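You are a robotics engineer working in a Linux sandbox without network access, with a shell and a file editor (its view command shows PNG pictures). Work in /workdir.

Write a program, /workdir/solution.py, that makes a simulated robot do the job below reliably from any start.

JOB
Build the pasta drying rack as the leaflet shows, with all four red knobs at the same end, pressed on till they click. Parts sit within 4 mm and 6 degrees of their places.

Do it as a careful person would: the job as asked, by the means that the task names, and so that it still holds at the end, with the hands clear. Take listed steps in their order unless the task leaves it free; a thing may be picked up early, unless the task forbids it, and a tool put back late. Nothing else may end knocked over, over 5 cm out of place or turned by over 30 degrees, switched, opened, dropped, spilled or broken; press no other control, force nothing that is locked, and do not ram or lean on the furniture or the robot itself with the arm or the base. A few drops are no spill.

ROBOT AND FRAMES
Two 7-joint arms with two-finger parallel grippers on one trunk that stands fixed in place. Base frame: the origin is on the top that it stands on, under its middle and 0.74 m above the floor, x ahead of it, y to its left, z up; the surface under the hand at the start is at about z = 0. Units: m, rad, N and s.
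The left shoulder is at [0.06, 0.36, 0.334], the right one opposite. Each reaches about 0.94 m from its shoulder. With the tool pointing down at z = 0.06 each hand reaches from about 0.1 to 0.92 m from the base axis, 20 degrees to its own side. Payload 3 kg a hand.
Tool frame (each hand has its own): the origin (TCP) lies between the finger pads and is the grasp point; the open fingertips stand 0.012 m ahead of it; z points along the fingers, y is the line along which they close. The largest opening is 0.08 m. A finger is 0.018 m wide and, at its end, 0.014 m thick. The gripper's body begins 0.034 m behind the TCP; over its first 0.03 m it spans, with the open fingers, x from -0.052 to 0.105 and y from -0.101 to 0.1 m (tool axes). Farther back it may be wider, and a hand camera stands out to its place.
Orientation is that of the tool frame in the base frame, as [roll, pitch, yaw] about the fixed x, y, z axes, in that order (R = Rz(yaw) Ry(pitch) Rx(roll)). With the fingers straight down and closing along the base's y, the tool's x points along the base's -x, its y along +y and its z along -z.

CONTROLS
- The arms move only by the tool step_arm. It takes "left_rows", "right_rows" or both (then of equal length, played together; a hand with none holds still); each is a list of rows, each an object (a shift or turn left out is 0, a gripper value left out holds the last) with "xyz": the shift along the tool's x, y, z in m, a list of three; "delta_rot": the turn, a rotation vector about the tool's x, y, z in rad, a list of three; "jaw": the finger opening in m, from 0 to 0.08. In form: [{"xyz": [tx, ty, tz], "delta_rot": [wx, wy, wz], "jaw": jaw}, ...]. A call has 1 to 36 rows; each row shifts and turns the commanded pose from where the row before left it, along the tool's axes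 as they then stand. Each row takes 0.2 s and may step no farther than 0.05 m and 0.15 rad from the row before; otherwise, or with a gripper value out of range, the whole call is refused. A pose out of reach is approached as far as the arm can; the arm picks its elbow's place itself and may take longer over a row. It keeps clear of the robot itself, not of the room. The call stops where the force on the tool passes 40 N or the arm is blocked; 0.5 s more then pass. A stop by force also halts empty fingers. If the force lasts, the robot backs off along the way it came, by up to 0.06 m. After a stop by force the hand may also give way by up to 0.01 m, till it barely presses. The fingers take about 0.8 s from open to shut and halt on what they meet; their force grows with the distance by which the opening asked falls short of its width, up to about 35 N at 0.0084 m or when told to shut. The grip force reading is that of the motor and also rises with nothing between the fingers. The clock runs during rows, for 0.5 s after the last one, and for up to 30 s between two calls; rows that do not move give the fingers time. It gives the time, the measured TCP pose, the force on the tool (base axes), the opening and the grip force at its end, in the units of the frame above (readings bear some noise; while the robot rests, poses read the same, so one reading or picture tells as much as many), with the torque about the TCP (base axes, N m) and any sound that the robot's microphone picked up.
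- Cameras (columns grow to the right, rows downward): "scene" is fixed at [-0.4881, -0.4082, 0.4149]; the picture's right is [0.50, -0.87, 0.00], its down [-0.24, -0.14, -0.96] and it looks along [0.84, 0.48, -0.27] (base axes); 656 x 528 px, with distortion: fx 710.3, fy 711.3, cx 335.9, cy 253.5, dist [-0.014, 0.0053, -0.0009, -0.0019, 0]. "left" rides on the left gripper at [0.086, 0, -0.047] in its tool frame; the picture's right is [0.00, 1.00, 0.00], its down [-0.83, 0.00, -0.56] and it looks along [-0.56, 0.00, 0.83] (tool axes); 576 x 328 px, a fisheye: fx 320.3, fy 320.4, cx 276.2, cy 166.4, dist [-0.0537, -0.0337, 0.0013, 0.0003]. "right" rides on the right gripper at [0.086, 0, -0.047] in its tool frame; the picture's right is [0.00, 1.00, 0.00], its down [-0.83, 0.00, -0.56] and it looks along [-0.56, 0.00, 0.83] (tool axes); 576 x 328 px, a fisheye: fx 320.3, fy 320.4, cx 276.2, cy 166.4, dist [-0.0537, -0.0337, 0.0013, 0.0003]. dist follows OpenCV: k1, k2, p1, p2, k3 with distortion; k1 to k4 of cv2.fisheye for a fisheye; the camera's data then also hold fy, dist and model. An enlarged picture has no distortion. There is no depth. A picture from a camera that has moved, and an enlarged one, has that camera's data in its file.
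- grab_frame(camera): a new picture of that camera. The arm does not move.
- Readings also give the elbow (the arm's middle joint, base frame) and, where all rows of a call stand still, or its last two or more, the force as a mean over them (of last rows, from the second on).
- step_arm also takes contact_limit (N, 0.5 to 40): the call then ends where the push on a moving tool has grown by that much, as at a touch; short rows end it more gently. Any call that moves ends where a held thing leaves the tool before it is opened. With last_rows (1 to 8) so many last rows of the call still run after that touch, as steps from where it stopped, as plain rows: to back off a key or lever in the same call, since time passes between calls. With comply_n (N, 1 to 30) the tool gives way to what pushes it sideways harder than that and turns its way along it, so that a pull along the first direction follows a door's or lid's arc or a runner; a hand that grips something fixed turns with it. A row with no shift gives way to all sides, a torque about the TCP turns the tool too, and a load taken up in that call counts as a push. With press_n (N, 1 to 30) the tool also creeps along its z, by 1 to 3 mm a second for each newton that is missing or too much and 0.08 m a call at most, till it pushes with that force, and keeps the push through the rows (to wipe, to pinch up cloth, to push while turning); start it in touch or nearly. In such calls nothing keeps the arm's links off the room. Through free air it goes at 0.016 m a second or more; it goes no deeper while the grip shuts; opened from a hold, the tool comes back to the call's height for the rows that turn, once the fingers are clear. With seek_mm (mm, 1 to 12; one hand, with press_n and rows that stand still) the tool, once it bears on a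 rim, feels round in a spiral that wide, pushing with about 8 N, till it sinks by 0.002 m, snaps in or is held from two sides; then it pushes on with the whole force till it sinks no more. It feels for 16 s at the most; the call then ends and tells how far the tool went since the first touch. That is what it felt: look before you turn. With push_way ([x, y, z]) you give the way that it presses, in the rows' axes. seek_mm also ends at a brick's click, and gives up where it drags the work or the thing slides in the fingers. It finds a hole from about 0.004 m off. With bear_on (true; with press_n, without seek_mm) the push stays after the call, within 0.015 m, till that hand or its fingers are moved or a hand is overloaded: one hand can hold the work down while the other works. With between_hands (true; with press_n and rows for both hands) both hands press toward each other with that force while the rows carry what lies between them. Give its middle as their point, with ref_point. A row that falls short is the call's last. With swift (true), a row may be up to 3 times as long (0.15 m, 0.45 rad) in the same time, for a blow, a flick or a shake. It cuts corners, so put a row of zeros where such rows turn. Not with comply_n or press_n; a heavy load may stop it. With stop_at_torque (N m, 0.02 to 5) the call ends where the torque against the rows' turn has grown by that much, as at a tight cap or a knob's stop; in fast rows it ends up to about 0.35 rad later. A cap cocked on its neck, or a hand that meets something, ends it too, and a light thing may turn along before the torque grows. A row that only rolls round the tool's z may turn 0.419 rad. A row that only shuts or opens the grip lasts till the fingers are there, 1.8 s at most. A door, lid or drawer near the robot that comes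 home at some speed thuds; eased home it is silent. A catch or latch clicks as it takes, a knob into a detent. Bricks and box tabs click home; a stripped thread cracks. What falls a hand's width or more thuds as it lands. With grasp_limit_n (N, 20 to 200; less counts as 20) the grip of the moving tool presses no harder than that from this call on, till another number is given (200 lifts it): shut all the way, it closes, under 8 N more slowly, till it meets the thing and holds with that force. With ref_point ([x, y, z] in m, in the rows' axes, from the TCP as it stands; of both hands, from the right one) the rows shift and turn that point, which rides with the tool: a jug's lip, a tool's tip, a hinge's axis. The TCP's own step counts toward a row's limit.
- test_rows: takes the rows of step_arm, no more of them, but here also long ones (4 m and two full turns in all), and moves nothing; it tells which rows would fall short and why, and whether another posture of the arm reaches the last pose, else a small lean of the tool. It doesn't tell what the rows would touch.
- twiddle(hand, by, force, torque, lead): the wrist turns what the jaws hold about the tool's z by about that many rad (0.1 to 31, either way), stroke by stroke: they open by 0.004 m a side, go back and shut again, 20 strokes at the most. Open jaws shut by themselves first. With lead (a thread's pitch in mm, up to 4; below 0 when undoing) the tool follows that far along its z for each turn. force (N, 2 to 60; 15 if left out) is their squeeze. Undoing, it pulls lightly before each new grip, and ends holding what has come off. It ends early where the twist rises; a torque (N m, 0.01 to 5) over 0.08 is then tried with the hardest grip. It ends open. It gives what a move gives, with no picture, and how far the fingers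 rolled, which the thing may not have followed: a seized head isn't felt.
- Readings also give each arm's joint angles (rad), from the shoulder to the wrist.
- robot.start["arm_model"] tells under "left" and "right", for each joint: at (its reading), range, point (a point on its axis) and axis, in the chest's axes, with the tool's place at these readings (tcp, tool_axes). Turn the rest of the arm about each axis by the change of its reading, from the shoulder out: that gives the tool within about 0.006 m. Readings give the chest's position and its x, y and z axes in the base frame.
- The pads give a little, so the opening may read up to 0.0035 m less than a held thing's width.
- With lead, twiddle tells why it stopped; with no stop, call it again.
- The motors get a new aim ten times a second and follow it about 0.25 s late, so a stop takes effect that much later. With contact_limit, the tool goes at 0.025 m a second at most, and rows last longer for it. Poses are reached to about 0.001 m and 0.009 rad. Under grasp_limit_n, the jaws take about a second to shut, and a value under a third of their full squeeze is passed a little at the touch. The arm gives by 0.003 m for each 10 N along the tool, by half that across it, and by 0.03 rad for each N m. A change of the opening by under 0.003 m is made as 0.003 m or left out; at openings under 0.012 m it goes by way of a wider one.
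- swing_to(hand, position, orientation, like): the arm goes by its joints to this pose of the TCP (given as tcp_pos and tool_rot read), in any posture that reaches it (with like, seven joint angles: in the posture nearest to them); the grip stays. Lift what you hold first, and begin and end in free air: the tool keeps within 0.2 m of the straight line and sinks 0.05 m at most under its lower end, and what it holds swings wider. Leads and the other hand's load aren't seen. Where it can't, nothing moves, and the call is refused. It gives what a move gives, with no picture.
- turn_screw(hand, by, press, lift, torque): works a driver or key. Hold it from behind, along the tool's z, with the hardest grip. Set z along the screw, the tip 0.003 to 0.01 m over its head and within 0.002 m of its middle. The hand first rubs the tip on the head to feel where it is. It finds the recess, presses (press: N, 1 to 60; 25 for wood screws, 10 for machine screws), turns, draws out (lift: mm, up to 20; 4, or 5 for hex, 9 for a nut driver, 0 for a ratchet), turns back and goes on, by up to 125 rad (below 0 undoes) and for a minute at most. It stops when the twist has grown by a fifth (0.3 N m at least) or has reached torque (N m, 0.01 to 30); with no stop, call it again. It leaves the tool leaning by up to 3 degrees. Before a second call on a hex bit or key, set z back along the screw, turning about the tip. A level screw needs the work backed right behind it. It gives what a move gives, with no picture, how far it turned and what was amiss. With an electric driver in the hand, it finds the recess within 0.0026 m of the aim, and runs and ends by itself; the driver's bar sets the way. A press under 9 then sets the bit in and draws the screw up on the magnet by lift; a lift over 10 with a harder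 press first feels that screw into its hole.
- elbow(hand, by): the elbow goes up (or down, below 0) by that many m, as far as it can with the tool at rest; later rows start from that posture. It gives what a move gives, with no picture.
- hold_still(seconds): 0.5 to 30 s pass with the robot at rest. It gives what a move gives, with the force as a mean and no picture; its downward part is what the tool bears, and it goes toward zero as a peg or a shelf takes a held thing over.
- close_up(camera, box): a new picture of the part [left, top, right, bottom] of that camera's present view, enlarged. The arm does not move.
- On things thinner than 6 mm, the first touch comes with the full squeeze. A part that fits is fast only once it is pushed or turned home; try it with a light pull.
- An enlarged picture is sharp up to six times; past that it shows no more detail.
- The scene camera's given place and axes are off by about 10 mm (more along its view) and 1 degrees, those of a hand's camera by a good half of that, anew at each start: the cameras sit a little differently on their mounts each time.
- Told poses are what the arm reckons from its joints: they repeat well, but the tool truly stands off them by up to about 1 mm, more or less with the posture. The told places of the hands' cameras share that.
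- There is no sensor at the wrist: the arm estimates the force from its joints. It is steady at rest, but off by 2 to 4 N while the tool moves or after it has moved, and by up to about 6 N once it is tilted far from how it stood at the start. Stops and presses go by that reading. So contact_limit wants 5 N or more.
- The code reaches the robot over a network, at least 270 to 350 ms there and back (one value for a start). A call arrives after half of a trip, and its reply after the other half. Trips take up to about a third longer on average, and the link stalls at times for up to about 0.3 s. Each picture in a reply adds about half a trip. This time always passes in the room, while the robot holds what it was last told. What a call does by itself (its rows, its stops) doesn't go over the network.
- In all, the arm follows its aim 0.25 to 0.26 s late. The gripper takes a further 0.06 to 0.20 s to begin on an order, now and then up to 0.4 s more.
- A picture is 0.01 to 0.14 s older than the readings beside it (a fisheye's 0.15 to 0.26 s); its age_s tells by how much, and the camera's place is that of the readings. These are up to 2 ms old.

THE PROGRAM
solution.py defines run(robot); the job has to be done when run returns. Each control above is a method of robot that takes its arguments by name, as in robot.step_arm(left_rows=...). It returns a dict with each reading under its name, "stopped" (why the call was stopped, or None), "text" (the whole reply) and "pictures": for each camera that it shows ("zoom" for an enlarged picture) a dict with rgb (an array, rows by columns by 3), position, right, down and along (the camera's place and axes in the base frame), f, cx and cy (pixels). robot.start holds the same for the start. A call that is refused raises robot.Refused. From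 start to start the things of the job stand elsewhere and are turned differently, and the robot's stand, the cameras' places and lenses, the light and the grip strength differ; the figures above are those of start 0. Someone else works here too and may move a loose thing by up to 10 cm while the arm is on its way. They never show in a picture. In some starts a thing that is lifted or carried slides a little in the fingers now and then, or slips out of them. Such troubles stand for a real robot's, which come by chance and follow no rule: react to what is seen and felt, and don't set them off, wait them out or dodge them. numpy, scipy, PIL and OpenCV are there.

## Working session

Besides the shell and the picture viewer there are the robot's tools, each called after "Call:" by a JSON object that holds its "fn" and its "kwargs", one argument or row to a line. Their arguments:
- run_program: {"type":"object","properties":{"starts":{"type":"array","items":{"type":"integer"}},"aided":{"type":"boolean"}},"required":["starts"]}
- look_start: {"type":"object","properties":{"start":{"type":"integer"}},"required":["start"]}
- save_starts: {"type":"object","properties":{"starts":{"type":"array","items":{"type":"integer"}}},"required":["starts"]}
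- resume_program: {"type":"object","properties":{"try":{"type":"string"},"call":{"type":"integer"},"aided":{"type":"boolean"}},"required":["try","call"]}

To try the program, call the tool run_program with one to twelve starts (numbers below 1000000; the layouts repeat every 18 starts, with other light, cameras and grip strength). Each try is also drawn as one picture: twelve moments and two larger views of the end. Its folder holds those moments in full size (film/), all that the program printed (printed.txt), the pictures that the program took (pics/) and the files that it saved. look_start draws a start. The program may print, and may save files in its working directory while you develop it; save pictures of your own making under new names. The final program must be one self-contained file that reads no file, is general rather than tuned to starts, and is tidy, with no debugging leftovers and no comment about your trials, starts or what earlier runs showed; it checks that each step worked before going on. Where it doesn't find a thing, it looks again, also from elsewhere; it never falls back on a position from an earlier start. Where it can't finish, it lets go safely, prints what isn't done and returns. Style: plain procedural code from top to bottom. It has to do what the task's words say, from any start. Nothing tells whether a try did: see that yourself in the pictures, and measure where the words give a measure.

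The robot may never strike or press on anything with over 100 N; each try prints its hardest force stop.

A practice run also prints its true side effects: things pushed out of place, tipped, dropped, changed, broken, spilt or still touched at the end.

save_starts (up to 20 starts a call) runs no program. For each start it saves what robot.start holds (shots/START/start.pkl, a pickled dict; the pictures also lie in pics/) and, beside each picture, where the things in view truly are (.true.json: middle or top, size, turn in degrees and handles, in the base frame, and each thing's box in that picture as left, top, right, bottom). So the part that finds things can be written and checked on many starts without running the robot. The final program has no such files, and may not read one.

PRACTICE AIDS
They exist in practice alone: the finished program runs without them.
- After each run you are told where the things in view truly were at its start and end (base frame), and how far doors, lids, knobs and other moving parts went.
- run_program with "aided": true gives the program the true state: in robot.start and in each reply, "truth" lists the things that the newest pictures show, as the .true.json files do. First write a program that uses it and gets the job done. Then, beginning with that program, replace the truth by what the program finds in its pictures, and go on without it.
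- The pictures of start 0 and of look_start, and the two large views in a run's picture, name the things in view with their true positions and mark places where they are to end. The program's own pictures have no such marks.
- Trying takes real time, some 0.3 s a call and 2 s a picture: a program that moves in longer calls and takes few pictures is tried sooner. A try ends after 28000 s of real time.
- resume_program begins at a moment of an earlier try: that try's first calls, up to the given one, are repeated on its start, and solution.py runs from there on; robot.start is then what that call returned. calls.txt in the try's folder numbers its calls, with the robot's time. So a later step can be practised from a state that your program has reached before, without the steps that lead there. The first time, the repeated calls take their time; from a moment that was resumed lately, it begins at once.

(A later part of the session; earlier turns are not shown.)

```bash
cd /workdir && cat src/c_vision.py src/d_find.py
```

```text
# ---------------------------------------------------------------- pictures

def told_pose(picture):
    axes = np.c_[picture['right'], picture['down'], picture['along']]
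    return frame(picture['position'], Rotation.from_matrix(axes).as_matrix())


def exact_tool(hand, picture=None):
    """The tool's pose by way of its camera's told place, which bears less noise than the readings."""
    told = told_pose(picture or call('grab_frame', camera=hand)['pictures'][hand])
    mounts = S.mounts[hand]
    mounts[tuple(np.round(joints(hand), 1))] = inv(tool(hand)) @ told
    mean = np.mean(list(mounts.values()), axis=0)
    return told @ inv(frame(mean[:3, 3], Rotation.from_matrix(mean[:3, :3]).as_matrix()))


def snap(hand, point, half):
    """An undistorted close-up from this hand that reaches half to either side of the point."""
    lens = S.lens[hand]
    height, width = lens['rgb'].shape[:2]
    seen = apply(inv(tool(hand) @ S.eye[hand]), point)
    ends = (seen[:2] + [(-half, 0), (half, 0)]) / max(seen[2], 0.02)
    matrix = np.array([[lens['f'], 0, lens['cx']], [0, lens['fy'], lens['cy']], [0, 0, 1]])
    ends = cv2.fisheye.distortPoints(ends[None], matrix, np.array(lens['dist'], float))[0]
    left, row = int(np.clip(ends[0, 0], 0, width - 40)), int(np.clip(ends[:, 1].mean(), 8, height - 8))
    box = [left, row - 8, int(np.clip(ends[1, 0], left + 40, width)), row + 8]
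    picture = call('close_up', camera=hand, box=box)['pictures']['zoom']
    pose = exact_tool(hand, picture)
    return SimpleNamespace(rgb=picture['rgb'].astype(np.float32), f=picture['f'], hand=hand, tool=pose,
                           centre=np.array([picture['cx'], picture['cy']]) - 0.5, pose=pose @ S.eye[hand],
                           opening=opening(hand), hands=[hand_blocks(h) for h in HANDS])


def viewpoint(hand, point, heading, elevation, distance):
    """The tool pose whose camera sees the point from that far, toward heading, from that elevation."""
    sight = np.interp(elevation, (30, 90), (42, 20))  # angle of the line of sight off the fingers
    pose = downward((0, 0, 0), heading, elevation - 90 + sight)
    ray = (turn('z', heading) @ turn('y', elevation))[:3, 0]
    pose[:3, 3] = point - distance * ray - apply(pose, S.eye[hand][:3, 3])
    return pose


def look(hand, point, half, stations):
    """A close-up from the first of the stations (heading, elevation, distance) that the hand gets to."""
    for station in stations:
        pose = viewpoint(hand, np.array(point), *station)
        if reachable(hand, [pose], opening(hand), margin=0.015, load=S.held[hand]) and travel(hand, pose):
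            return snap(hand, point, half)
    raise Setback(f'the {hand} hand found no place to look from')


def look_down(hand, point, half, distance):
    bearing = np.degrees(np.arctan2(*(np.array(point) - S.arm[hand].points[0])[1::-1]))
    stations = [(bearing / 2 + h, e, distance + d) for d in (0, 0.08, 0.16, 0.24) for e in (90, 100, 75)
                for h in (0, 50, -50)]
    return look(hand, point, half, stations)


def in_hue(picture):
    """The picture without its shadows and highlights."""
    rgb = picture.rgb + 4
    return SimpleNamespace(**{**vars(picture), 'rgb': 400 * rgb / rgb.sum(2, keepdims=True)})


def project(picture, points):
    """Pixels of points given in the camera's frame."""
    return points[..., :2] / np.maximum(points[..., 2:], 1e-3) * picture.f + picture.centre


# ---------------------------------------------------------------- fitting models to edges

WIDE = (0.006, 0.004, 0.002, 0.001)  # how far edges are sought in each round of a fit from a rough guess


def outline(picture, edges, seen):
    """The samples that face the camera, for a model posed at seen in the camera's frame."""
    toward = unit(inv(seen)[:3, 3] - edges[:, :3])
    points = edges[:, :3] + edges[:, 12:] * unit(np.cross(edges[:, 3:6], toward))
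    ahead = apply(seen, points)
    pixels = project(picture, ahead)
    tangents = unit(project(picture, apply(seen, points + 1e-4 * edges[:, 3:6])) - pixels)
    facing = np.maximum((edges[:, 6:9] * toward).sum(1), (edges[:, 9:12] * toward).sum(1)) >= 0
    inside = ((pixels > 4) & (pixels < np.array(picture.rgb.shape[1::-1]) - 5)).all(1)
    keep = facing & inside & (ahead[:, 2] > 0.02)
    return points[keep], pixels[keep], tangents[keep], ahead[keep, 2]


def scan(picture, edges, seen, reach):
    """Colour steps within reach (m) across the model's edges: their offsets (px) and strengths."""
    points, pixels, tangents, depth = outline(picture, edges, seen)
    if len(points) < 8:
        return None
    span = max(2., reach * picture.f / np.median(depth))
    normals, offsets = tangents[:, ::-1] * (-1, 1), np.arange(-span - 3, span + 3, 0.5)
    across = pixels[:, None] + offsets[:, None] * normals[:, None]
    strips = np.array([cv2.remap(picture.rgb, (across + a * tangents[:, None]).astype(np.float32), None,
                                 cv2.INTER_CUBIC, borderMode=cv2.BORDER_REPLICATE) for a in range(-2, 3)])
    slope = 2 * norm(gaussian_filter1d(strips.mean(0), 1.6, axis=1, order=1), axis=2)
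    skew = norm(gaussian_filter1d(strips[3:].sum(0) - strips[:2].sum(0), 1.6, axis=1), axis=2) / 6
    before, here, after = slope[:, :-2], slope[:, 1:-1], slope[:, 2:]
    peak = (here > before) & (here >= after) & (here > np.maximum(2.5, 2 * skew[:, 1:-1]))
    offsets = offsets[1:-1] + peak * 0.25 * (before - after) / np.minimum(before - 2 * here + after, -1e-6)
    return SimpleNamespace(picture=picture, points=points, pixels=pixels, normals=normals, span=span,
                           offsets=offsets, strength=peak * here / (here + 8),
                           near=np.maximum(1.2, 0.0004 * picture.f / depth))


def fit(views, spread, reaches):
    """Fits parameters, expected within spread of zero, to views (picture, edges, parameters -> seen).

    Gives the parameters and the share of the model that lies on edges, in which rare directions count more.
    """
    values, spread = np.zeros(len(spread)), np.maximum(spread, 1e-7)
    for reach in reaches:
        scans = [(scan(picture, edges, place(values), reach), place) for picture, edges, place in views]
        scans = [(s, place) for s, place in scans if s]
        if not scans:
            return values, 0.

        def offsets(trial):
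            return [((project(s.picture, apply(place(trial), s.points)) - s.pixels) * s.normals).sum(1)
                    for s, place in scans]

        for narrow in (0.7, 0.5, 0.35, 0.25):
            now, misses, weights = offsets(values), [], []
            for at, (s, _) in zip(now, scans):
                score = s.strength * np.exp(-0.5 * ((s.offsets - at[:, None]) / max(0.7, s.span * narrow)) ** 2)
                best = np.arange(len(at)), score.argmax(1)
                misses.append(s.offsets[best] - at)
                weights.append(score[best])
            now, misses, weights = map(np.concatenate, (now, misses, weights))
            slopes = np.array([np.concatenate(offsets(values + e)) - now for e in 1e-6 * np.eye(len(values))]) / 1e-6
            weighted = 0.1 * slopes * weights
            values = values + np.linalg.solve(weighted @ slopes.T + np.diag(spread ** -2),
                                              weighted @ misses - values / spread ** 2)
    on_edge = (abs(misses) < np.concatenate([s.near for s, _ in scans])) & (weights > 0)
    rarity = np.concatenate([1 / (abs(s.normals @ s.normals.T) > 0.8).sum(1) for s, _ in scans])
    return values, (on_edge.mean() + on_edge @ rarity / max(rarity.sum(), 2 * len(scans))) / 2


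def in_sight(eye, points, hands, apart=()):
    """Which of the points no hand or known thing hides from a camera at eye."""
    things = [t for t in S.things if t.shape.hides and not any(t is a for a in apart)]
    into, half = placed_blocks(hands + [(t.shape.blocks, t.pose) for t in things])
    eye = in_blocks(into, eye[None, :3, 3])
    rays = in_blocks(into, points) - eye + 1e-9
    a, b = (half - 0.0005 - eye) / rays, (0.0005 - half - eye) / rays
    enter, leave = np.minimum(a, b).max(2), np.maximum(a, b).min(2)
    return ~((enter < leave) & (enter * norm(rays, axis=2) > 0.03) & (enter < 1)).any(0)


def locate(pictures, shape, guess, spread, reaches=(0.004, 0.002, 0.001), apart=(), pointing=0.):
    """Refines a part's pose within spread (three shifts in m, three turns in rad, in its own axes).

    With pointing (rad), the pictures' own poses are corrected too, so that they agree on the part.
    """
    def eye(i, values):
        return pictures[i].pose @ frame(axes=rotation([*values[6 + 2 * i:8 + 2 * i], 0]))

    itself = note(shape, guess)
    views = [(in_hue(p) if shape.glossy else p,
              shape.edges[in_sight(p.pose, apply(guess, shape.edges[:, :3]), p.hands, apart)],
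              lambda values, i=i: inv(eye(i, values)) @ guess @ twist(values)) for i, p in enumerate(pictures)]
    forget(itself)
    values, share = fit(views, np.r_[spread, [pointing] * 2 * len(pictures)], reaches)
    for i, picture in enumerate(pictures):
        picture.pose = eye(i, values)
    return guess @ twist(values), share


def best_fit(pictures, shape, trials, spread, enough, apart=()):
    """Locates a part from each trial pose in turn till its share is enough; gives the best pose and its share."""
    fits = []
    for guess in trials:
        fits.append(locate(pictures, shape, guess, spread, WIDE, apart))
        if fits[-1][1] > enough:
            break
    return max(fits, key=lambda item: item[1])


# ---------------------------------------------------------------- calibrating the hand cameras

def calibrate_on_fingers(hand):
    """Finds how the camera truly sits on the hand from its view of the fingers at three openings."""
    pictures = []
    for width in (0.012, 0.04, OPEN):
        set_jaw(hand, width)
        pictures.append(snap(hand, apply(tool(hand), (0, 0, -0.005)), 0.035 + width / 2))
    ticks = np.arange(-0.016, 0.0161, 0.0008)
    trials = np.array(list(product(ticks, ticks, ticks[::3])), np.float32)
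    score = 0
    for picture in pictures:
        points, _, tangents, _ = outline(picture, finger_edges(picture.opening)[::3], inv(S.eye[hand]))
        smooth = cv2.GaussianBlur(picture.rgb, (0, 0), 0.005 * picture.f)
        dx, dy = (cv2.Sobel(smooth, -1, *order) for order in ((1, 0), (0, 1)))
        for point, tangent in zip(apply(inv(S.eye[hand]), points), tangents):
            u, v = np.clip(np.rint(project(picture, point - trials)).astype(int), 0, len(smooth) - 1).T
            across = norm(dx[v, u] * tangent[1] - dy[v, u] * tangent[0], axis=1)
            along = norm(dx[v, u] * tangent[0] + dy[v, u] * tangent[1], axis=1)
            score = score + across / (across + 3 * along + 30)
    rough = S.eye[hand] @ frame(trials[score.argmax()])
    views = [(p, finger_edges(p.opening), lambda six: inv(twist(six) @ rough)) for p in pictures]
    six, share = fit(views, [0.005] * 3 + [0.02] * 3, (0.0015, 0.0008, 0.0004))
    require(share > 0.7, f'the {hand} camera does not make out its fingers')
    S.eye[hand] = twist(six) @ rough


def calibrate_on_base(hand):
    """Finds the camera's tilt, which the fingers show poorly, from three views of the base."""
    middle, mount = S.base.pose[:3, 3], S.eye[hand]
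    pictures = [look(hand, middle, 0.15, [(heading * h, elevation, d) for d in (0.28, 0.36, 0.44) for h in (1, 0.6)])
                for heading, elevation in ((-80 * SIDE[hand], 55), (0, 90), (80 * SIDE[hand], 80))]
    views = [(p, BASE.edges[in_sight(p.pose, apply(S.base.pose, BASE.edges[:, :3]), p.hands)],
              lambda values, p=p: inv(p.tool @ twist(values) @ mount) @ S.base.pose @ twist(values[6:]))
             for p in pictures]
    spread = (0.0002, 0.0002, 0.0002, 0.002, 0.008, 0.002, 0.004, 0.004, 0.001, 0.001, 0.001, 0.03)
    values, share = fit(views, spread, WIDE)
    require(share > 0.6, 'the base is not where it was put')
    S.eye[hand], S.base.pose = twist(values) @ mount, S.base.pose @ twist(values[6:])

# ---------------------------------------------------------------- finding things

BOARD = 0.01
EITHER_WAY = (frame(), turn('z', 180))
FLAT = turn('z', -90) @ turn('y', -90)  # an upright on its face, with its bar along x
# How things may rest: length, width and height of the rectangle that shows from above, and the
# poses that the thing can have under it.
RESTS = {
    'base': [(0.25, 0.12, BASE_TOP, [frame()])],
    'upright': [(0.17, 0.012, 0.178, [shift(z=-0.018) @ turn('z', 90)]),
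                *((0.17, 0.036, 0.016 * n, [shift(z=-0.006) @ way @ FLAT for way in EITHER_WAY]) for n in (1, 2, 3))],
    'tray': [(0.13, 0.05, TRAY_HEIGHT + under, [shift(z=-TRAY_HEIGHT)]) for under in (BOARD, 0, BASE_TOP)],
    'rod': [(SHAFT, 0.01, 0.026, [way @ shift(-SHAFT / 2) for way in EITHER_WAY])],
    'leaflet': [(0.42, 0, 0, EITHER_WAY)]}
REDNESS = {'base': (0.17, 0.7), 'upright': (0.15, 0.7), 'tray': (-0.3, 0.28), 'rod': (0.15, 0.6),
           'knob': (0.75, 4), 'leaflet': (0.07, 0.35)}
LEAST_SCORE = {'base': 0.85, 'upright': 0.67, 'tray': 0.8, 'rod': 0.55, 'knob': 0.5, 'leaflet': 0.6}
LEAST_SHARE = {'base': 0.7, 'upright': 0.55, 'tray': 0.6, 'rod': 0.42, 'knob': 0.55}
COUNT = {'leaflet': 1, 'base': 1, 'upright': 2, 'tray': 1, 'rod': 4, 'knob': 4}
OVERVIEWS = {'left': ((0.38, 0.42), (0.36, 0.22)), 'right': ((0.36, -0.27), (0.31, -0.03))}
SIDESTEPS = ((0, 0), (0.06, 0.09), (0.03, -0.12), (-0.07, 0.02))


def redness(picture):
    """How much redder than the table each pixel is; a hand's first overview gives the table's colour."""
    rgb = cv2.GaussianBlur(picture.rgb, (0, 0), 1) + 4
    ratio = np.log(rgb[..., 0] / rgb[..., 1])
    return ratio - S.table.setdefault(picture.hand, np.percentile(ratio, 30))


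def on_plane(picture, pixels, height):
    """Where the lines of sight through these pixels meet the level plane at that height."""
    rays = np.c_[(np.reshape(pixels, (-1, 2)) - picture.centre) / picture.f, np.ones(np.size(pixels) // 2)]
    rays, eye = rays @ picture.pose[:3, :3].T, picture.pose[:3, 3]
    return eye + rays * (height - eye[2]) / np.minimum(rays[:, 2:], -1e-3)


def rectangles(picture, length, width, height, cell=0.0016):
    """Scores and level poses of the rectangles of that size, at that height, whose sides show best."""
    middle = on_plane(picture, picture.centre, height)[0]
    size = int(np.clip(1.25 * norm(middle - picture.pose[:3, 3]) * len(picture.rgb) / picture.f / cell, 50, 600))
    lens = np.array([[picture.f, 0, picture.centre[0]], [0, picture.f, picture.centre[1]], [0, 0, 1]])
    grid = cell * np.array([[1, 0, -size / 2], [0, 1, -size / 2], [0, 0, 0], [0, 0, 1 / cell]])
    rgb = cv2.GaussianBlur(picture.rgb, (0, 0), 0.5 * len(picture.rgb) / size)

    def sides(across, along, run, apart):
        edge = cv2.dilate(across / (across + 2 * along + 25), np.ones((3, 1)))
        edge = cv2.blur(edge, (int(run / cell) | 1, 1), borderType=cv2.BORDER_CONSTANT)
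        edge = np.pad(edge, ((round(apart / cell / 2),) * 2, (0, 0)))
        return np.sqrt(abs(edge[-size:] * edge[:size]))

    peaks = []
    for yaw in np.arange(0, 180, 1.25):
        plane = level(middle, yaw) @ grid
        top = cv2.warpPerspective(rgb, lens @ (inv(picture.pose) @ plane)[:3], (size, size),
                                  flags=cv2.INTER_LINEAR | cv2.WARP_INVERSE_MAP, borderValue=[np.nan] * 3)
        dx, dy = (np.nan_to_num(np.sqrt(cv2.Sobel(top, -1, *order) ** 2 @ np.ones(3, np.float32)))
                  for order in ((1, 0), (0, 1)))
        score = cv2.blur(sides(dy, dx, length, width) * (1 + sides(dx.T, dy.T, width, length).T), (3, 3))
        rows, columns = np.nonzero((score == cv2.dilate(score, np.ones((7, 21)))) & (score > 0.35))
        peaks += [(score[r, c], yaw, (plane @ (c, r, 1))[:3]) for r, c in zip(rows, columns)]
    found = []
    for score, yaw, place in sorted(peaks, key=lambda peak: -peak[0]):
        if len(found) < 14 and all(norm(apply(inv(pose), place) * (0.4, 1, 0)) > 0.006 for _, pose in found):
            found.append((score, level(place, yaw)))
    return found


def red_spots(picture, height):
    """Places of knob-sized red spots that are no part of a larger pattern."""
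    scale = picture.f / norm(on_plane(picture, picture.centre, height)[0] - picture.pose[:3, 3])

    def blobs(mask, bridge):
        mask = cv2.morphologyEx(mask.astype(np.uint8), cv2.MORPH_CLOSE, np.ones((int(bridge * scale) | 1,) * 2))
        _, labels, stats, middles = cv2.connectedComponentsWithStats(mask)
        return labels, stats[:, cv2.CC_STAT_AREA] / (2 * KNOB_RADIUS * scale) ** 2, middles

    red = redness(picture) > REDNESS['knob'][0]
    labels, areas, _ = blobs(red, 0.024)
    _, areas, middles = blobs(red & (areas[labels] < 5), 0.005)
    inside = np.minimum(middles, len(red) - middles).min(1) > 0.035 * scale
    return on_plane(picture, middles[inside & (areas > 0.45) & (areas < 2.2)], height)


def guesses(picture, shape):
    """Scores and rough poses at which the picture may show a thing of this shape."""
    if shape is KNOB:
        lies = [turn('z', yaw) for yaw in range(0, 360, 30)] + [turn('y', 90), turn('y', -90)]
        return [(1, frame(place) @ lie) for under in (BOARD, 0)
                for place in red_spots(picture, KNOB_RADIUS + under) for lie in lies]
    if shape is LEAFLET:
        silhouette = 1000 * np.clip(redness(picture), 0.03, 0.09).astype(np.float32)
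        picture = SimpleNamespace(**{**vars(picture), 'rgb': np.dstack([silhouette] * 3)})
    return [(score, top @ lie) for *rectangle, lies in RESTS[shape.name]
            for score, top in rectangles(picture, *rectangle) for lie in lies]


def in_own_axes(pose, spread):
    """A spread given in the base frame's axes, as locate() takes it."""
    return np.sqrt(np.reshape(spread, (2, 3)) ** 2 @ pose[:3, :3] ** 2).ravel()


def looks_like(picture, shape, pose):
    """Whether most of a thing at this pose would be in sight, and its colour shows there."""
    points = apply(pose, shape.core)
    pixels = np.rint(project(picture, apply(inv(picture.pose), points))).astype(int)
    seen = ((pixels >= 0) & (pixels < len(picture.rgb))).all(1) & in_sight(picture.pose, points, picture.hands)
    low, high = REDNESS[shape.name]
    return seen.mean() > 0.6 and low < np.median(redness(picture)[pixels[seen, 1], pixels[seen, 0]]) < high


def vacant(shape, pose):
    """Whether there is room on the table for a thing at this pose."""
    into, half = placed_blocks([(thing.shape.blocks, thing.pose) for thing in S.things])
    depth = (half - abs(in_blocks(into, apply(pose, shape.core)))).min(2).max(0, initial=-1)
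    middle = apply(pose, shape.middle)
    on_table = np.minimum(S.table_high - middle, middle - S.table_low)[:2].min() > 0.04 and middle[0] > 0.05
    return on_table and np.mean(depth > -0.002) < 0.2 and depth.max() < 0.007


def detect(pictures, shape):
    """Notes and gives the missing things of this shape, as far as the pictures show them."""
    fits = []
    for picture in pictures:
        for score, guess in guesses(picture, shape):
            if vacant(shape, guess) and looks_like(picture, shape, guess):
                spread = in_own_axes(guess, (0.004, 0.004, 0.002, 0.005, 0.005, 0.2))
                pose, _ = locate([picture], shape, guess, spread, WIDE)
                pose, share = locate([p for p in pictures if p.hand == picture.hand], shape, pose, spread, WIDE)
                fits.append((score * share, pose))
    return [note(shape, pose) for score, pose in sorted(fits, key=lambda item: -item[0])
            if score > LEAST_SCORE[shape.name] and missing(shape) and vacant(shape, pose)]


def missing(shape):
    return sum(thing.shape is shape for thing in S.things) < COUNT[shape.name]


def loose(shape):
    return [thing for thing in S.things if thing.shape is shape and not thing.fitted]


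def table_edge(picture, start, end, outward):
    """How far the table reaches outward: up to the first long straight edge beyond the line from start to end."""
    grid = np.linspace(start, end, 100) + np.arange(0, 0.6, 0.002)[:, None, None] * outward
    pixels = project(picture, apply(inv(picture.pose), grid)).astype(np.float32)
    top = np.log(cv2.remap(cv2.GaussianBlur(picture.rgb, (0, 0), 1), pixels, None, cv2.INTER_LINEAR) + 10)
    share = (norm(top[6:] - top[:-6], axis=2) > 0.16).mean(1)
    return grid[np.argmax(share > 0.8 * share.max()) + 5, 0]


def measure_table(hand):
    """Finds the table's colour and its edges on this hand's side. The arms keep within the edges."""
    side = SIDE[hand]
    redness(look_down(hand, (0.38, 0.36 * side, 0) + sidestep(), 0.39, 0.55))
    picture = snap(hand, (0.42, 0.56 * side, 0), 0.42)
    edge = table_edge(picture, (0.05, 0.5 * side, 0), (0.5, 0.5 * side, 0), (0, side, 0))
    (S.table_high if side > 0 else S.table_low)[1] = edge[1] + 0.01 * side
    if side < 0:
        S.table_high[0] = table_edge(picture, (0.55, -0.5, 0), (0.55, -0.2, 0), (1, 0, 0))[0] + 0.01


def sidestep():
    """A shift of the place to look from, which is another one after each look in vain."""
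    return np.array([*SIDESTEPS[S.in_vain % len(SIDESTEPS)], 0])


def overviews():
    pictures = []
    for hand in HANDS:
        park(OTHER[hand])
        pictures += [look_down(hand, (x, y, 0) + sidestep(), 0.39, 0.55) for x, y in OVERVIEWS[hand]]
    return pictures


def survey(*shapes):
    """Finds the loose things of these shapes afresh; looks from other places too while some are missing."""
    stale = sum(map(loose, shapes), [])
    for _ in range(3):
        pictures = overviews()
        for thing in stale:
            forget(thing)
        for shape in shapes:
            detect(pictures, shape)
        if not any(map(missing, shapes)):
            return
        S.in_vain += 1


def examine(hand, thing):
    """Looks closely at a loose thing from two sides; gives it as it stands now."""
    shape, middle = thing.shape, apply(thing.pose, thing.shape.middle)
    half, distance = shape.radius + 0.04, shape.radius + 0.2
    above = look_down(hand, middle, half, distance)
    forget(thing)
    found = detect([above], shape)
    if not found and looks_like(above, shape, thing.pose):
        found = [note(shape, thing.pose)]
    require(found, f'the {shape.name} is gone')
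    thing = min(found, key=lambda other: norm(apply(other.pose, shape.middle) - middle))
    across = (yaw_of(thing.pose) + 90 * (shape is not ROD)) % 180 - 90
    stations = [(across + side + h, e, distance + d) for e in (55, 70) for h in (0, 25, -25, 50, -50)
                for d in (0, 0.1) for side in (0, 180)]
    middle = apply(thing.pose, shape.middle)
    pictures = [above, look(hand, middle, half, stations)]
    trials = [twist([*middle + 0.008 * rise * unit(above.pose[:3, 3] - middle), 0.14 * roll, 0.14 * pitch, 0])
              @ frame(-middle) @ thing.pose
              for rise, roll, pitch in sorted(product(range(-3, 4), (-1, 0, 1), (-1, 0, 1)), key=norm)]
    spread = in_own_axes(thing.pose, (0.003, 0.003, 0.005, 0.03, 0.03, 0.1))
    rough, _ = best_fit(pictures, shape, trials, spread, LEAST_SHARE[shape.name] + 0.25, [thing])
    pose, share = locate(pictures, shape, rough, spread, apart=[thing], pointing=0.002)
    if shape is ROD or shape is KNOB:
        pose = pose @ turn('x', -np.degrees(np.arctan2(*pose[2, 1:3])))
    forget(thing)
    require(share > LEAST_SHARE[shape.name] and vacant(shape, pose), f'the {shape.name} is gone')
    return note(shape, pose)
```

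```bash
cd /workdir && mkdir -p tmp/src_ctx9 && cp src/*.py tmp/src_ctx9/ && cat dev/ed.py dev/drop.py dev/dbg.py tmp/a.py kin.sh build.sh
```

```text
import re,glob
def _file(a):
    fs=[f for f in sorted(glob.glob('/workdir/src/*.py')) if a in open(f).read()]
    assert len(fs)==1,(a,fs); return fs[0]
def sub(a,b):
    f=_file(a); s=open(f).read(); assert s.count(a)==1,(a,s.count(a)); open(f,'w').write(s.replace(a,b))
def fn(new,name=None):
    name=name or re.search(r'def (\w+)\(',new).group(1)
    f=_file('\ndef %s('%name); s=open(f).read(); i=s.index('\ndef %s('%name)+1
    m=re.search(r'\n\n\n+(?=\S)|\n*\Z',s[i:]); new=new.strip('\n')
    open(f,'w').write(s[:i]+new+s[i+m.start():] if new else s[:i]+s[i+m.end():])

# ======== injected drops
_LAST=7; attempt.__kwdefaults__['tries']=4
_RNG=np.random.default_rng(); _WHEN={'upright':_RNG.integers(2),'rod':_RNG.integers(2)}
_carry=carry
def carry(hand,place):
    import sys
    n=S.held[hand].shape.name
    if n in _WHEN and sys._getframe(1).f_code.co_name!='put_down':
        _WHEN[n]-=1
        if _WHEN[n]==-1:
            if _RNG.random()<.4: slide(hand,(0,0,-_RNG.uniform(0,.035)),step=.008)
            else:
                up,down=route(hand,place@inv(S.held[hand].pose),opening(hand))
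                if len(up)>1: move(hand,*[r[0] for r in up[1:]],step=.04)
                q=up[-1][1]+_RNG.uniform(.05,1)*(down[0][1]-up[-1][1]); swing(hand,forward(hand,q)[0],q)
            P('DROP',n,_fmt(held_pose(hand)))
            set_jaw(hand,S.held[hand].width+.008); set_jaw(hand,0); check_grip(hand)
    return _carry(hand,place)


# ======== DEBUG
import warnings; warnings.simplefilter("ignore")
import sys, pickle as _pk, time as _tm, functools as _ft, traceback as _tb
np.set_printoptions(precision=1,suppress=True,linewidth=200)
_LOG=[]; _OUT=[]
def P(*a): _OUT.append(' '.join(str(x) for x in a))
def _fmt(v):
    if isinstance(v,np.ndarray) and v.shape==(4,4): return 'T%s%s'%(np.round(v[:3,3]*1e3,1).tolist(),np.round(Rotation.from_matrix(v[:3,:3]).as_euler('xyz',degrees=True),1).tolist())
    if isinstance(v,np.ndarray): return str(np.round(v*1e3,1).tolist()) if v.size<8 else 'arr'
    if isinstance(v,SimpleNamespace): return getattr(v,'name',None) or ('pic%d'%v.n if hasattr(v,'n') else (v.shape.name+_fmt(v.pose) if hasattr(v,'shape') else 'ns'))
    if isinstance(v,(list,tuple)): return '['+','.join(_fmt(x) for x in v[:6])+']'
    if isinstance(v,float): return '%.4g'%v
    return str(v)[:40]
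_snap=snap
def snap(hand,point,half):
    p=_snap(hand,point,half); p.n=len(_LOG)
    _LOG.append(dict(vars(p),rgb=cv2.imencode('.png',p.rgb.astype(np.uint8))[1],things=[(t.shape.name,t.pose,t.fitted) for t in S.things],truth=S.read.get('truth'),fits=[],by=[f.name for f in _tb.extract_stack()[:-1] if f.name!='g'][-4:],eye=S.eye[hand],table=dict(S.table),call=_N[0],point=point,half=half))
    return p
_locate=locate
def locate(pictures,shape,guess,*a,**k):
    r=_locate(pictures,shape,guess,*a,**k)
    st=[f.name for f in _tb.extract_stack()]
    if 'detect' not in st and sys._getframe(1).f_code.co_name not in ('best_fit','find_rack'):
        for p in pictures: _LOG[p.n]['fits'].append((shape.name,inv(p.pose)@r[0],r[1],guess,a))
        if 'inspect' in st:
            if True: _Q.append('%s%s%.2f'%(shape.name[0],_fmt((r[0] if shape is BASE else inv(S.base.pose)@r[0])[:3,3]),r[1]))
        elif len(a)<2 or a[1][0]<.007: P('     locate',shape.name,[p.n for p in pictures],_fmt(r[0]),'d',gap(frame(),inv(guess)@r[0])*1e3,'q %.2f'%r[1])
    return r
_best_fit=best_fit
def best_fit(pictures,shape,trials,*a):
    r=_best_fit(pictures,shape,trials,*a)
    if sys._getframe(1).f_code.co_name!='refit':
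        for p in pictures: _LOG[p.n]['fits'].append((shape.name,inv(p.pose)@r[0],r[1],trials[0],a))
        P('     best',shape.name,[p.n for p in pictures],_fmt(r[0]),'d',gap(frame(),inv(trials[0])@r[0])*1e3,'q %.2f'%r[1])
    return r
_Q=[]; _inspect=inspect
def inspect():
    try: return _inspect()
    finally: P('   inspect',len(_LOG)-1,*_Q); _Q.clear()
_steer=steer
def steer(hand,places):
    r=_steer(hand,places); d=inv(places[-1])@held_pose(hand)
    if len(places)>1: P('     steer',r,_fmt(d[:3,3]),_fmt(apply(d,TIP)-TIP) if hand=='left' else '',force(hand))
    return r
_call=call; _N=[0]; _FLIM=[9]
def call(control,**k):
    _N[0]+=1
    try: r=_call(control,**k)
    except Exception as e: P('     REFUSED',control,e); raise
    x=[l for l in r['text'].split('\n') if not l.startswith(('time_s','left_','right_','chest','taken','every row','head pan','stops so far','hardest press')) and 'joints allow' not in l and 'times; it has' not in l]
    x=[l.replace(' (the readings are from after the stop)','').replace('; the commanded pose is now the measured one','') for l in x]
    hs=[h for h in HANDS if h+'_rows' in k or k.get('hand')==h]
    if x or any(norm(force(h))>_FLIM[0] for h in hs): P('     #%d %.1fs'%(_N[0],S.read['time_s']),control,str(x)[:260] if x else '',*['%s F%s M%s p%s w%.1f'%(h[0],force(h),np.round(S.read[h+'_moment'],2).tolist(),_fmt(tool(h)[:3,3]),1e3*opening(h)) for h in hs])
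    return r
def _trace(name,always):
    f=globals().get(name)
    if f is None: return
    def g(*a,**k):
        if always==2: P('#%d %.1fs > %s'%(_N[0],S.read['time_s'],name),_fmt(a))
        r=f(*a,**k)
        if always or r is None or r is False or r is np.False_: P('  #%d %.1fs %s'%(_N[0],S.read['time_s'],name),_fmt(a[:1]+a[1:][-1:]) if always<1 else '','->',_fmt(r))
        return r
    globals()[name]=g
for _n in 'move travel look swing'.split(): _trace(_n,0)
for _n in 'stands_true'.split(): _trace(_n,1)
for _n in 'set_base fit_upright fit_tray fit_rod fit_knob examine survey pick lay_fingers put_down true_up find_rack find_threaded'.split(): _trace(_n,2)
def _checkpoint():
    d={k:v for k,v in vars(S).items() if k not in ('robot','read')}
    class Pk(_pk.Pickler):
        def persistent_id(self,o): return o.name if isinstance(o,SimpleNamespace) and hasattr(o,'edges') and o.name.upper() in globals() else None
    Pk(open('state%d.pkl'%_N[0],'wb')).dump(d); P('CHECKPOINT',_N[0])
def _resume():
    if '_STATE' not in globals(): return False
    import io,base64,zlib
    class Un(_pk.Unpickler):
        def persistent_load(self,n): return globals()[n.upper()]
    vars(S).update(Un(io.BytesIO(zlib.decompress(base64.b64decode(_STATE)))).load()); _N[0]=_N0
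    return True
_begin=begin
def begin(robot):
    if '_STATE' in globals(): S.robot,S.read=robot,dict(robot.start); _resume()
    else: _begin(robot)
_attempt=attempt; _K=[0]
def attempt(step,*a):
    _K[0]+=1
    if _K[0]<getattr(S,'step',0): return
    if _K[0]>globals().get('_LAST',99): raise SystemError('last')
    S.step=_K[0]; _checkpoint(); _attempt(step,*a)
_print=print
def print(*a):
    e=sys.exc_info()[1]
    P('#%d %.1fs PRINT'%(_N[0],S.read['time_s']),*a,[f.name for f in _tb.extract_tb(e.__traceback__) if f.name not in ('g','require')][1:] if e else ''); _print(*a)
_run=run
def run(robot):
    t=_tm.time(); c=_tm.process_time()
    try: _run(robot)
    except Setback as e: P('SETBACK',e,[f.name for f in _tb.extract_tb(e.__traceback__) if f.name!='g'][2:])
    except Exception: P(_tb.format_exc()[-900:])
    finally:
        P('real %.0f cpu %.0f pics %d'%(_tm.time()-t,_tm.process_time()-c,len(_LOG)))
        _pk.dump(_LOG,open('log.pkl','wb')); open('trace.txt','w').write('\n'.join(_OUT)+'\n')
import sys; sys.path.insert(0,'/workdir/dev')
from off import *
state('030_start82',311)
put('left',rest_pose('left'))
middle=apply(hole_place(-SLOT_X,.022),(-.008,0,0)); hand='right'
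print(S.table_high,S.table_low,'rest',posture(hand,rest_pose(hand)))
for turned, elevation in product(range(-60, 61, 15), (25, 40, 55, 70)):
  for far in (.25,.32,.4):
    put('right',rest_pose('right'))
    pose=viewpoint(hand, middle, turned - 90 * SIDE[hand], elevation, far)
    if not reachable(hand,[pose],.034,margin=.03): continue
    q=put(hand,pose,.034)
    r=route(hand,rest_pose(hand),.034)
    if r is None:
        e=posture(hand,rest_pose(hand)); around=surroundings(hand)
        up=ladder(hand,pose,q,lambda a:clearance(hand,a,around,.034))
        w=min(np.linspace(up[-1][1],e,20),key=lambda a:clearance(hand,a,around,.034))
        print(turned,elevation,far,pose[:3,3],q,len(up),why(hand,w,.034))
#!/bin/bash
cd /workdir; timeout 570 python3 dev/kin.py "$@" > tmp/kin.txt 2>&1
sed "s/r u\[[^ ]* //g; s/'l:slip_knob_on\/lay_fingers:things': -[012].[0-9], 'l:fit_knob\/slide_both:things': -[012].[0-9]//; s/PRINT The rack is built/OK/; s/l k\[[^ ]*/k/g; s/PUT[^ ]*/P/g" tmp/kin.txt | awk '/^[0-9]/{printf "\n%s",$0;next}{printf "%s",$0}' | cut -c1-480
#!/bin/bash
# usage: build.sh [dev/xN.py ...]  (always appends the debug wrapper)
cd /workdir && cat src/*.py "$@" dev/dbg.py > solution.py && python3 -m py_compile solution.py && wc -l solution.py
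```

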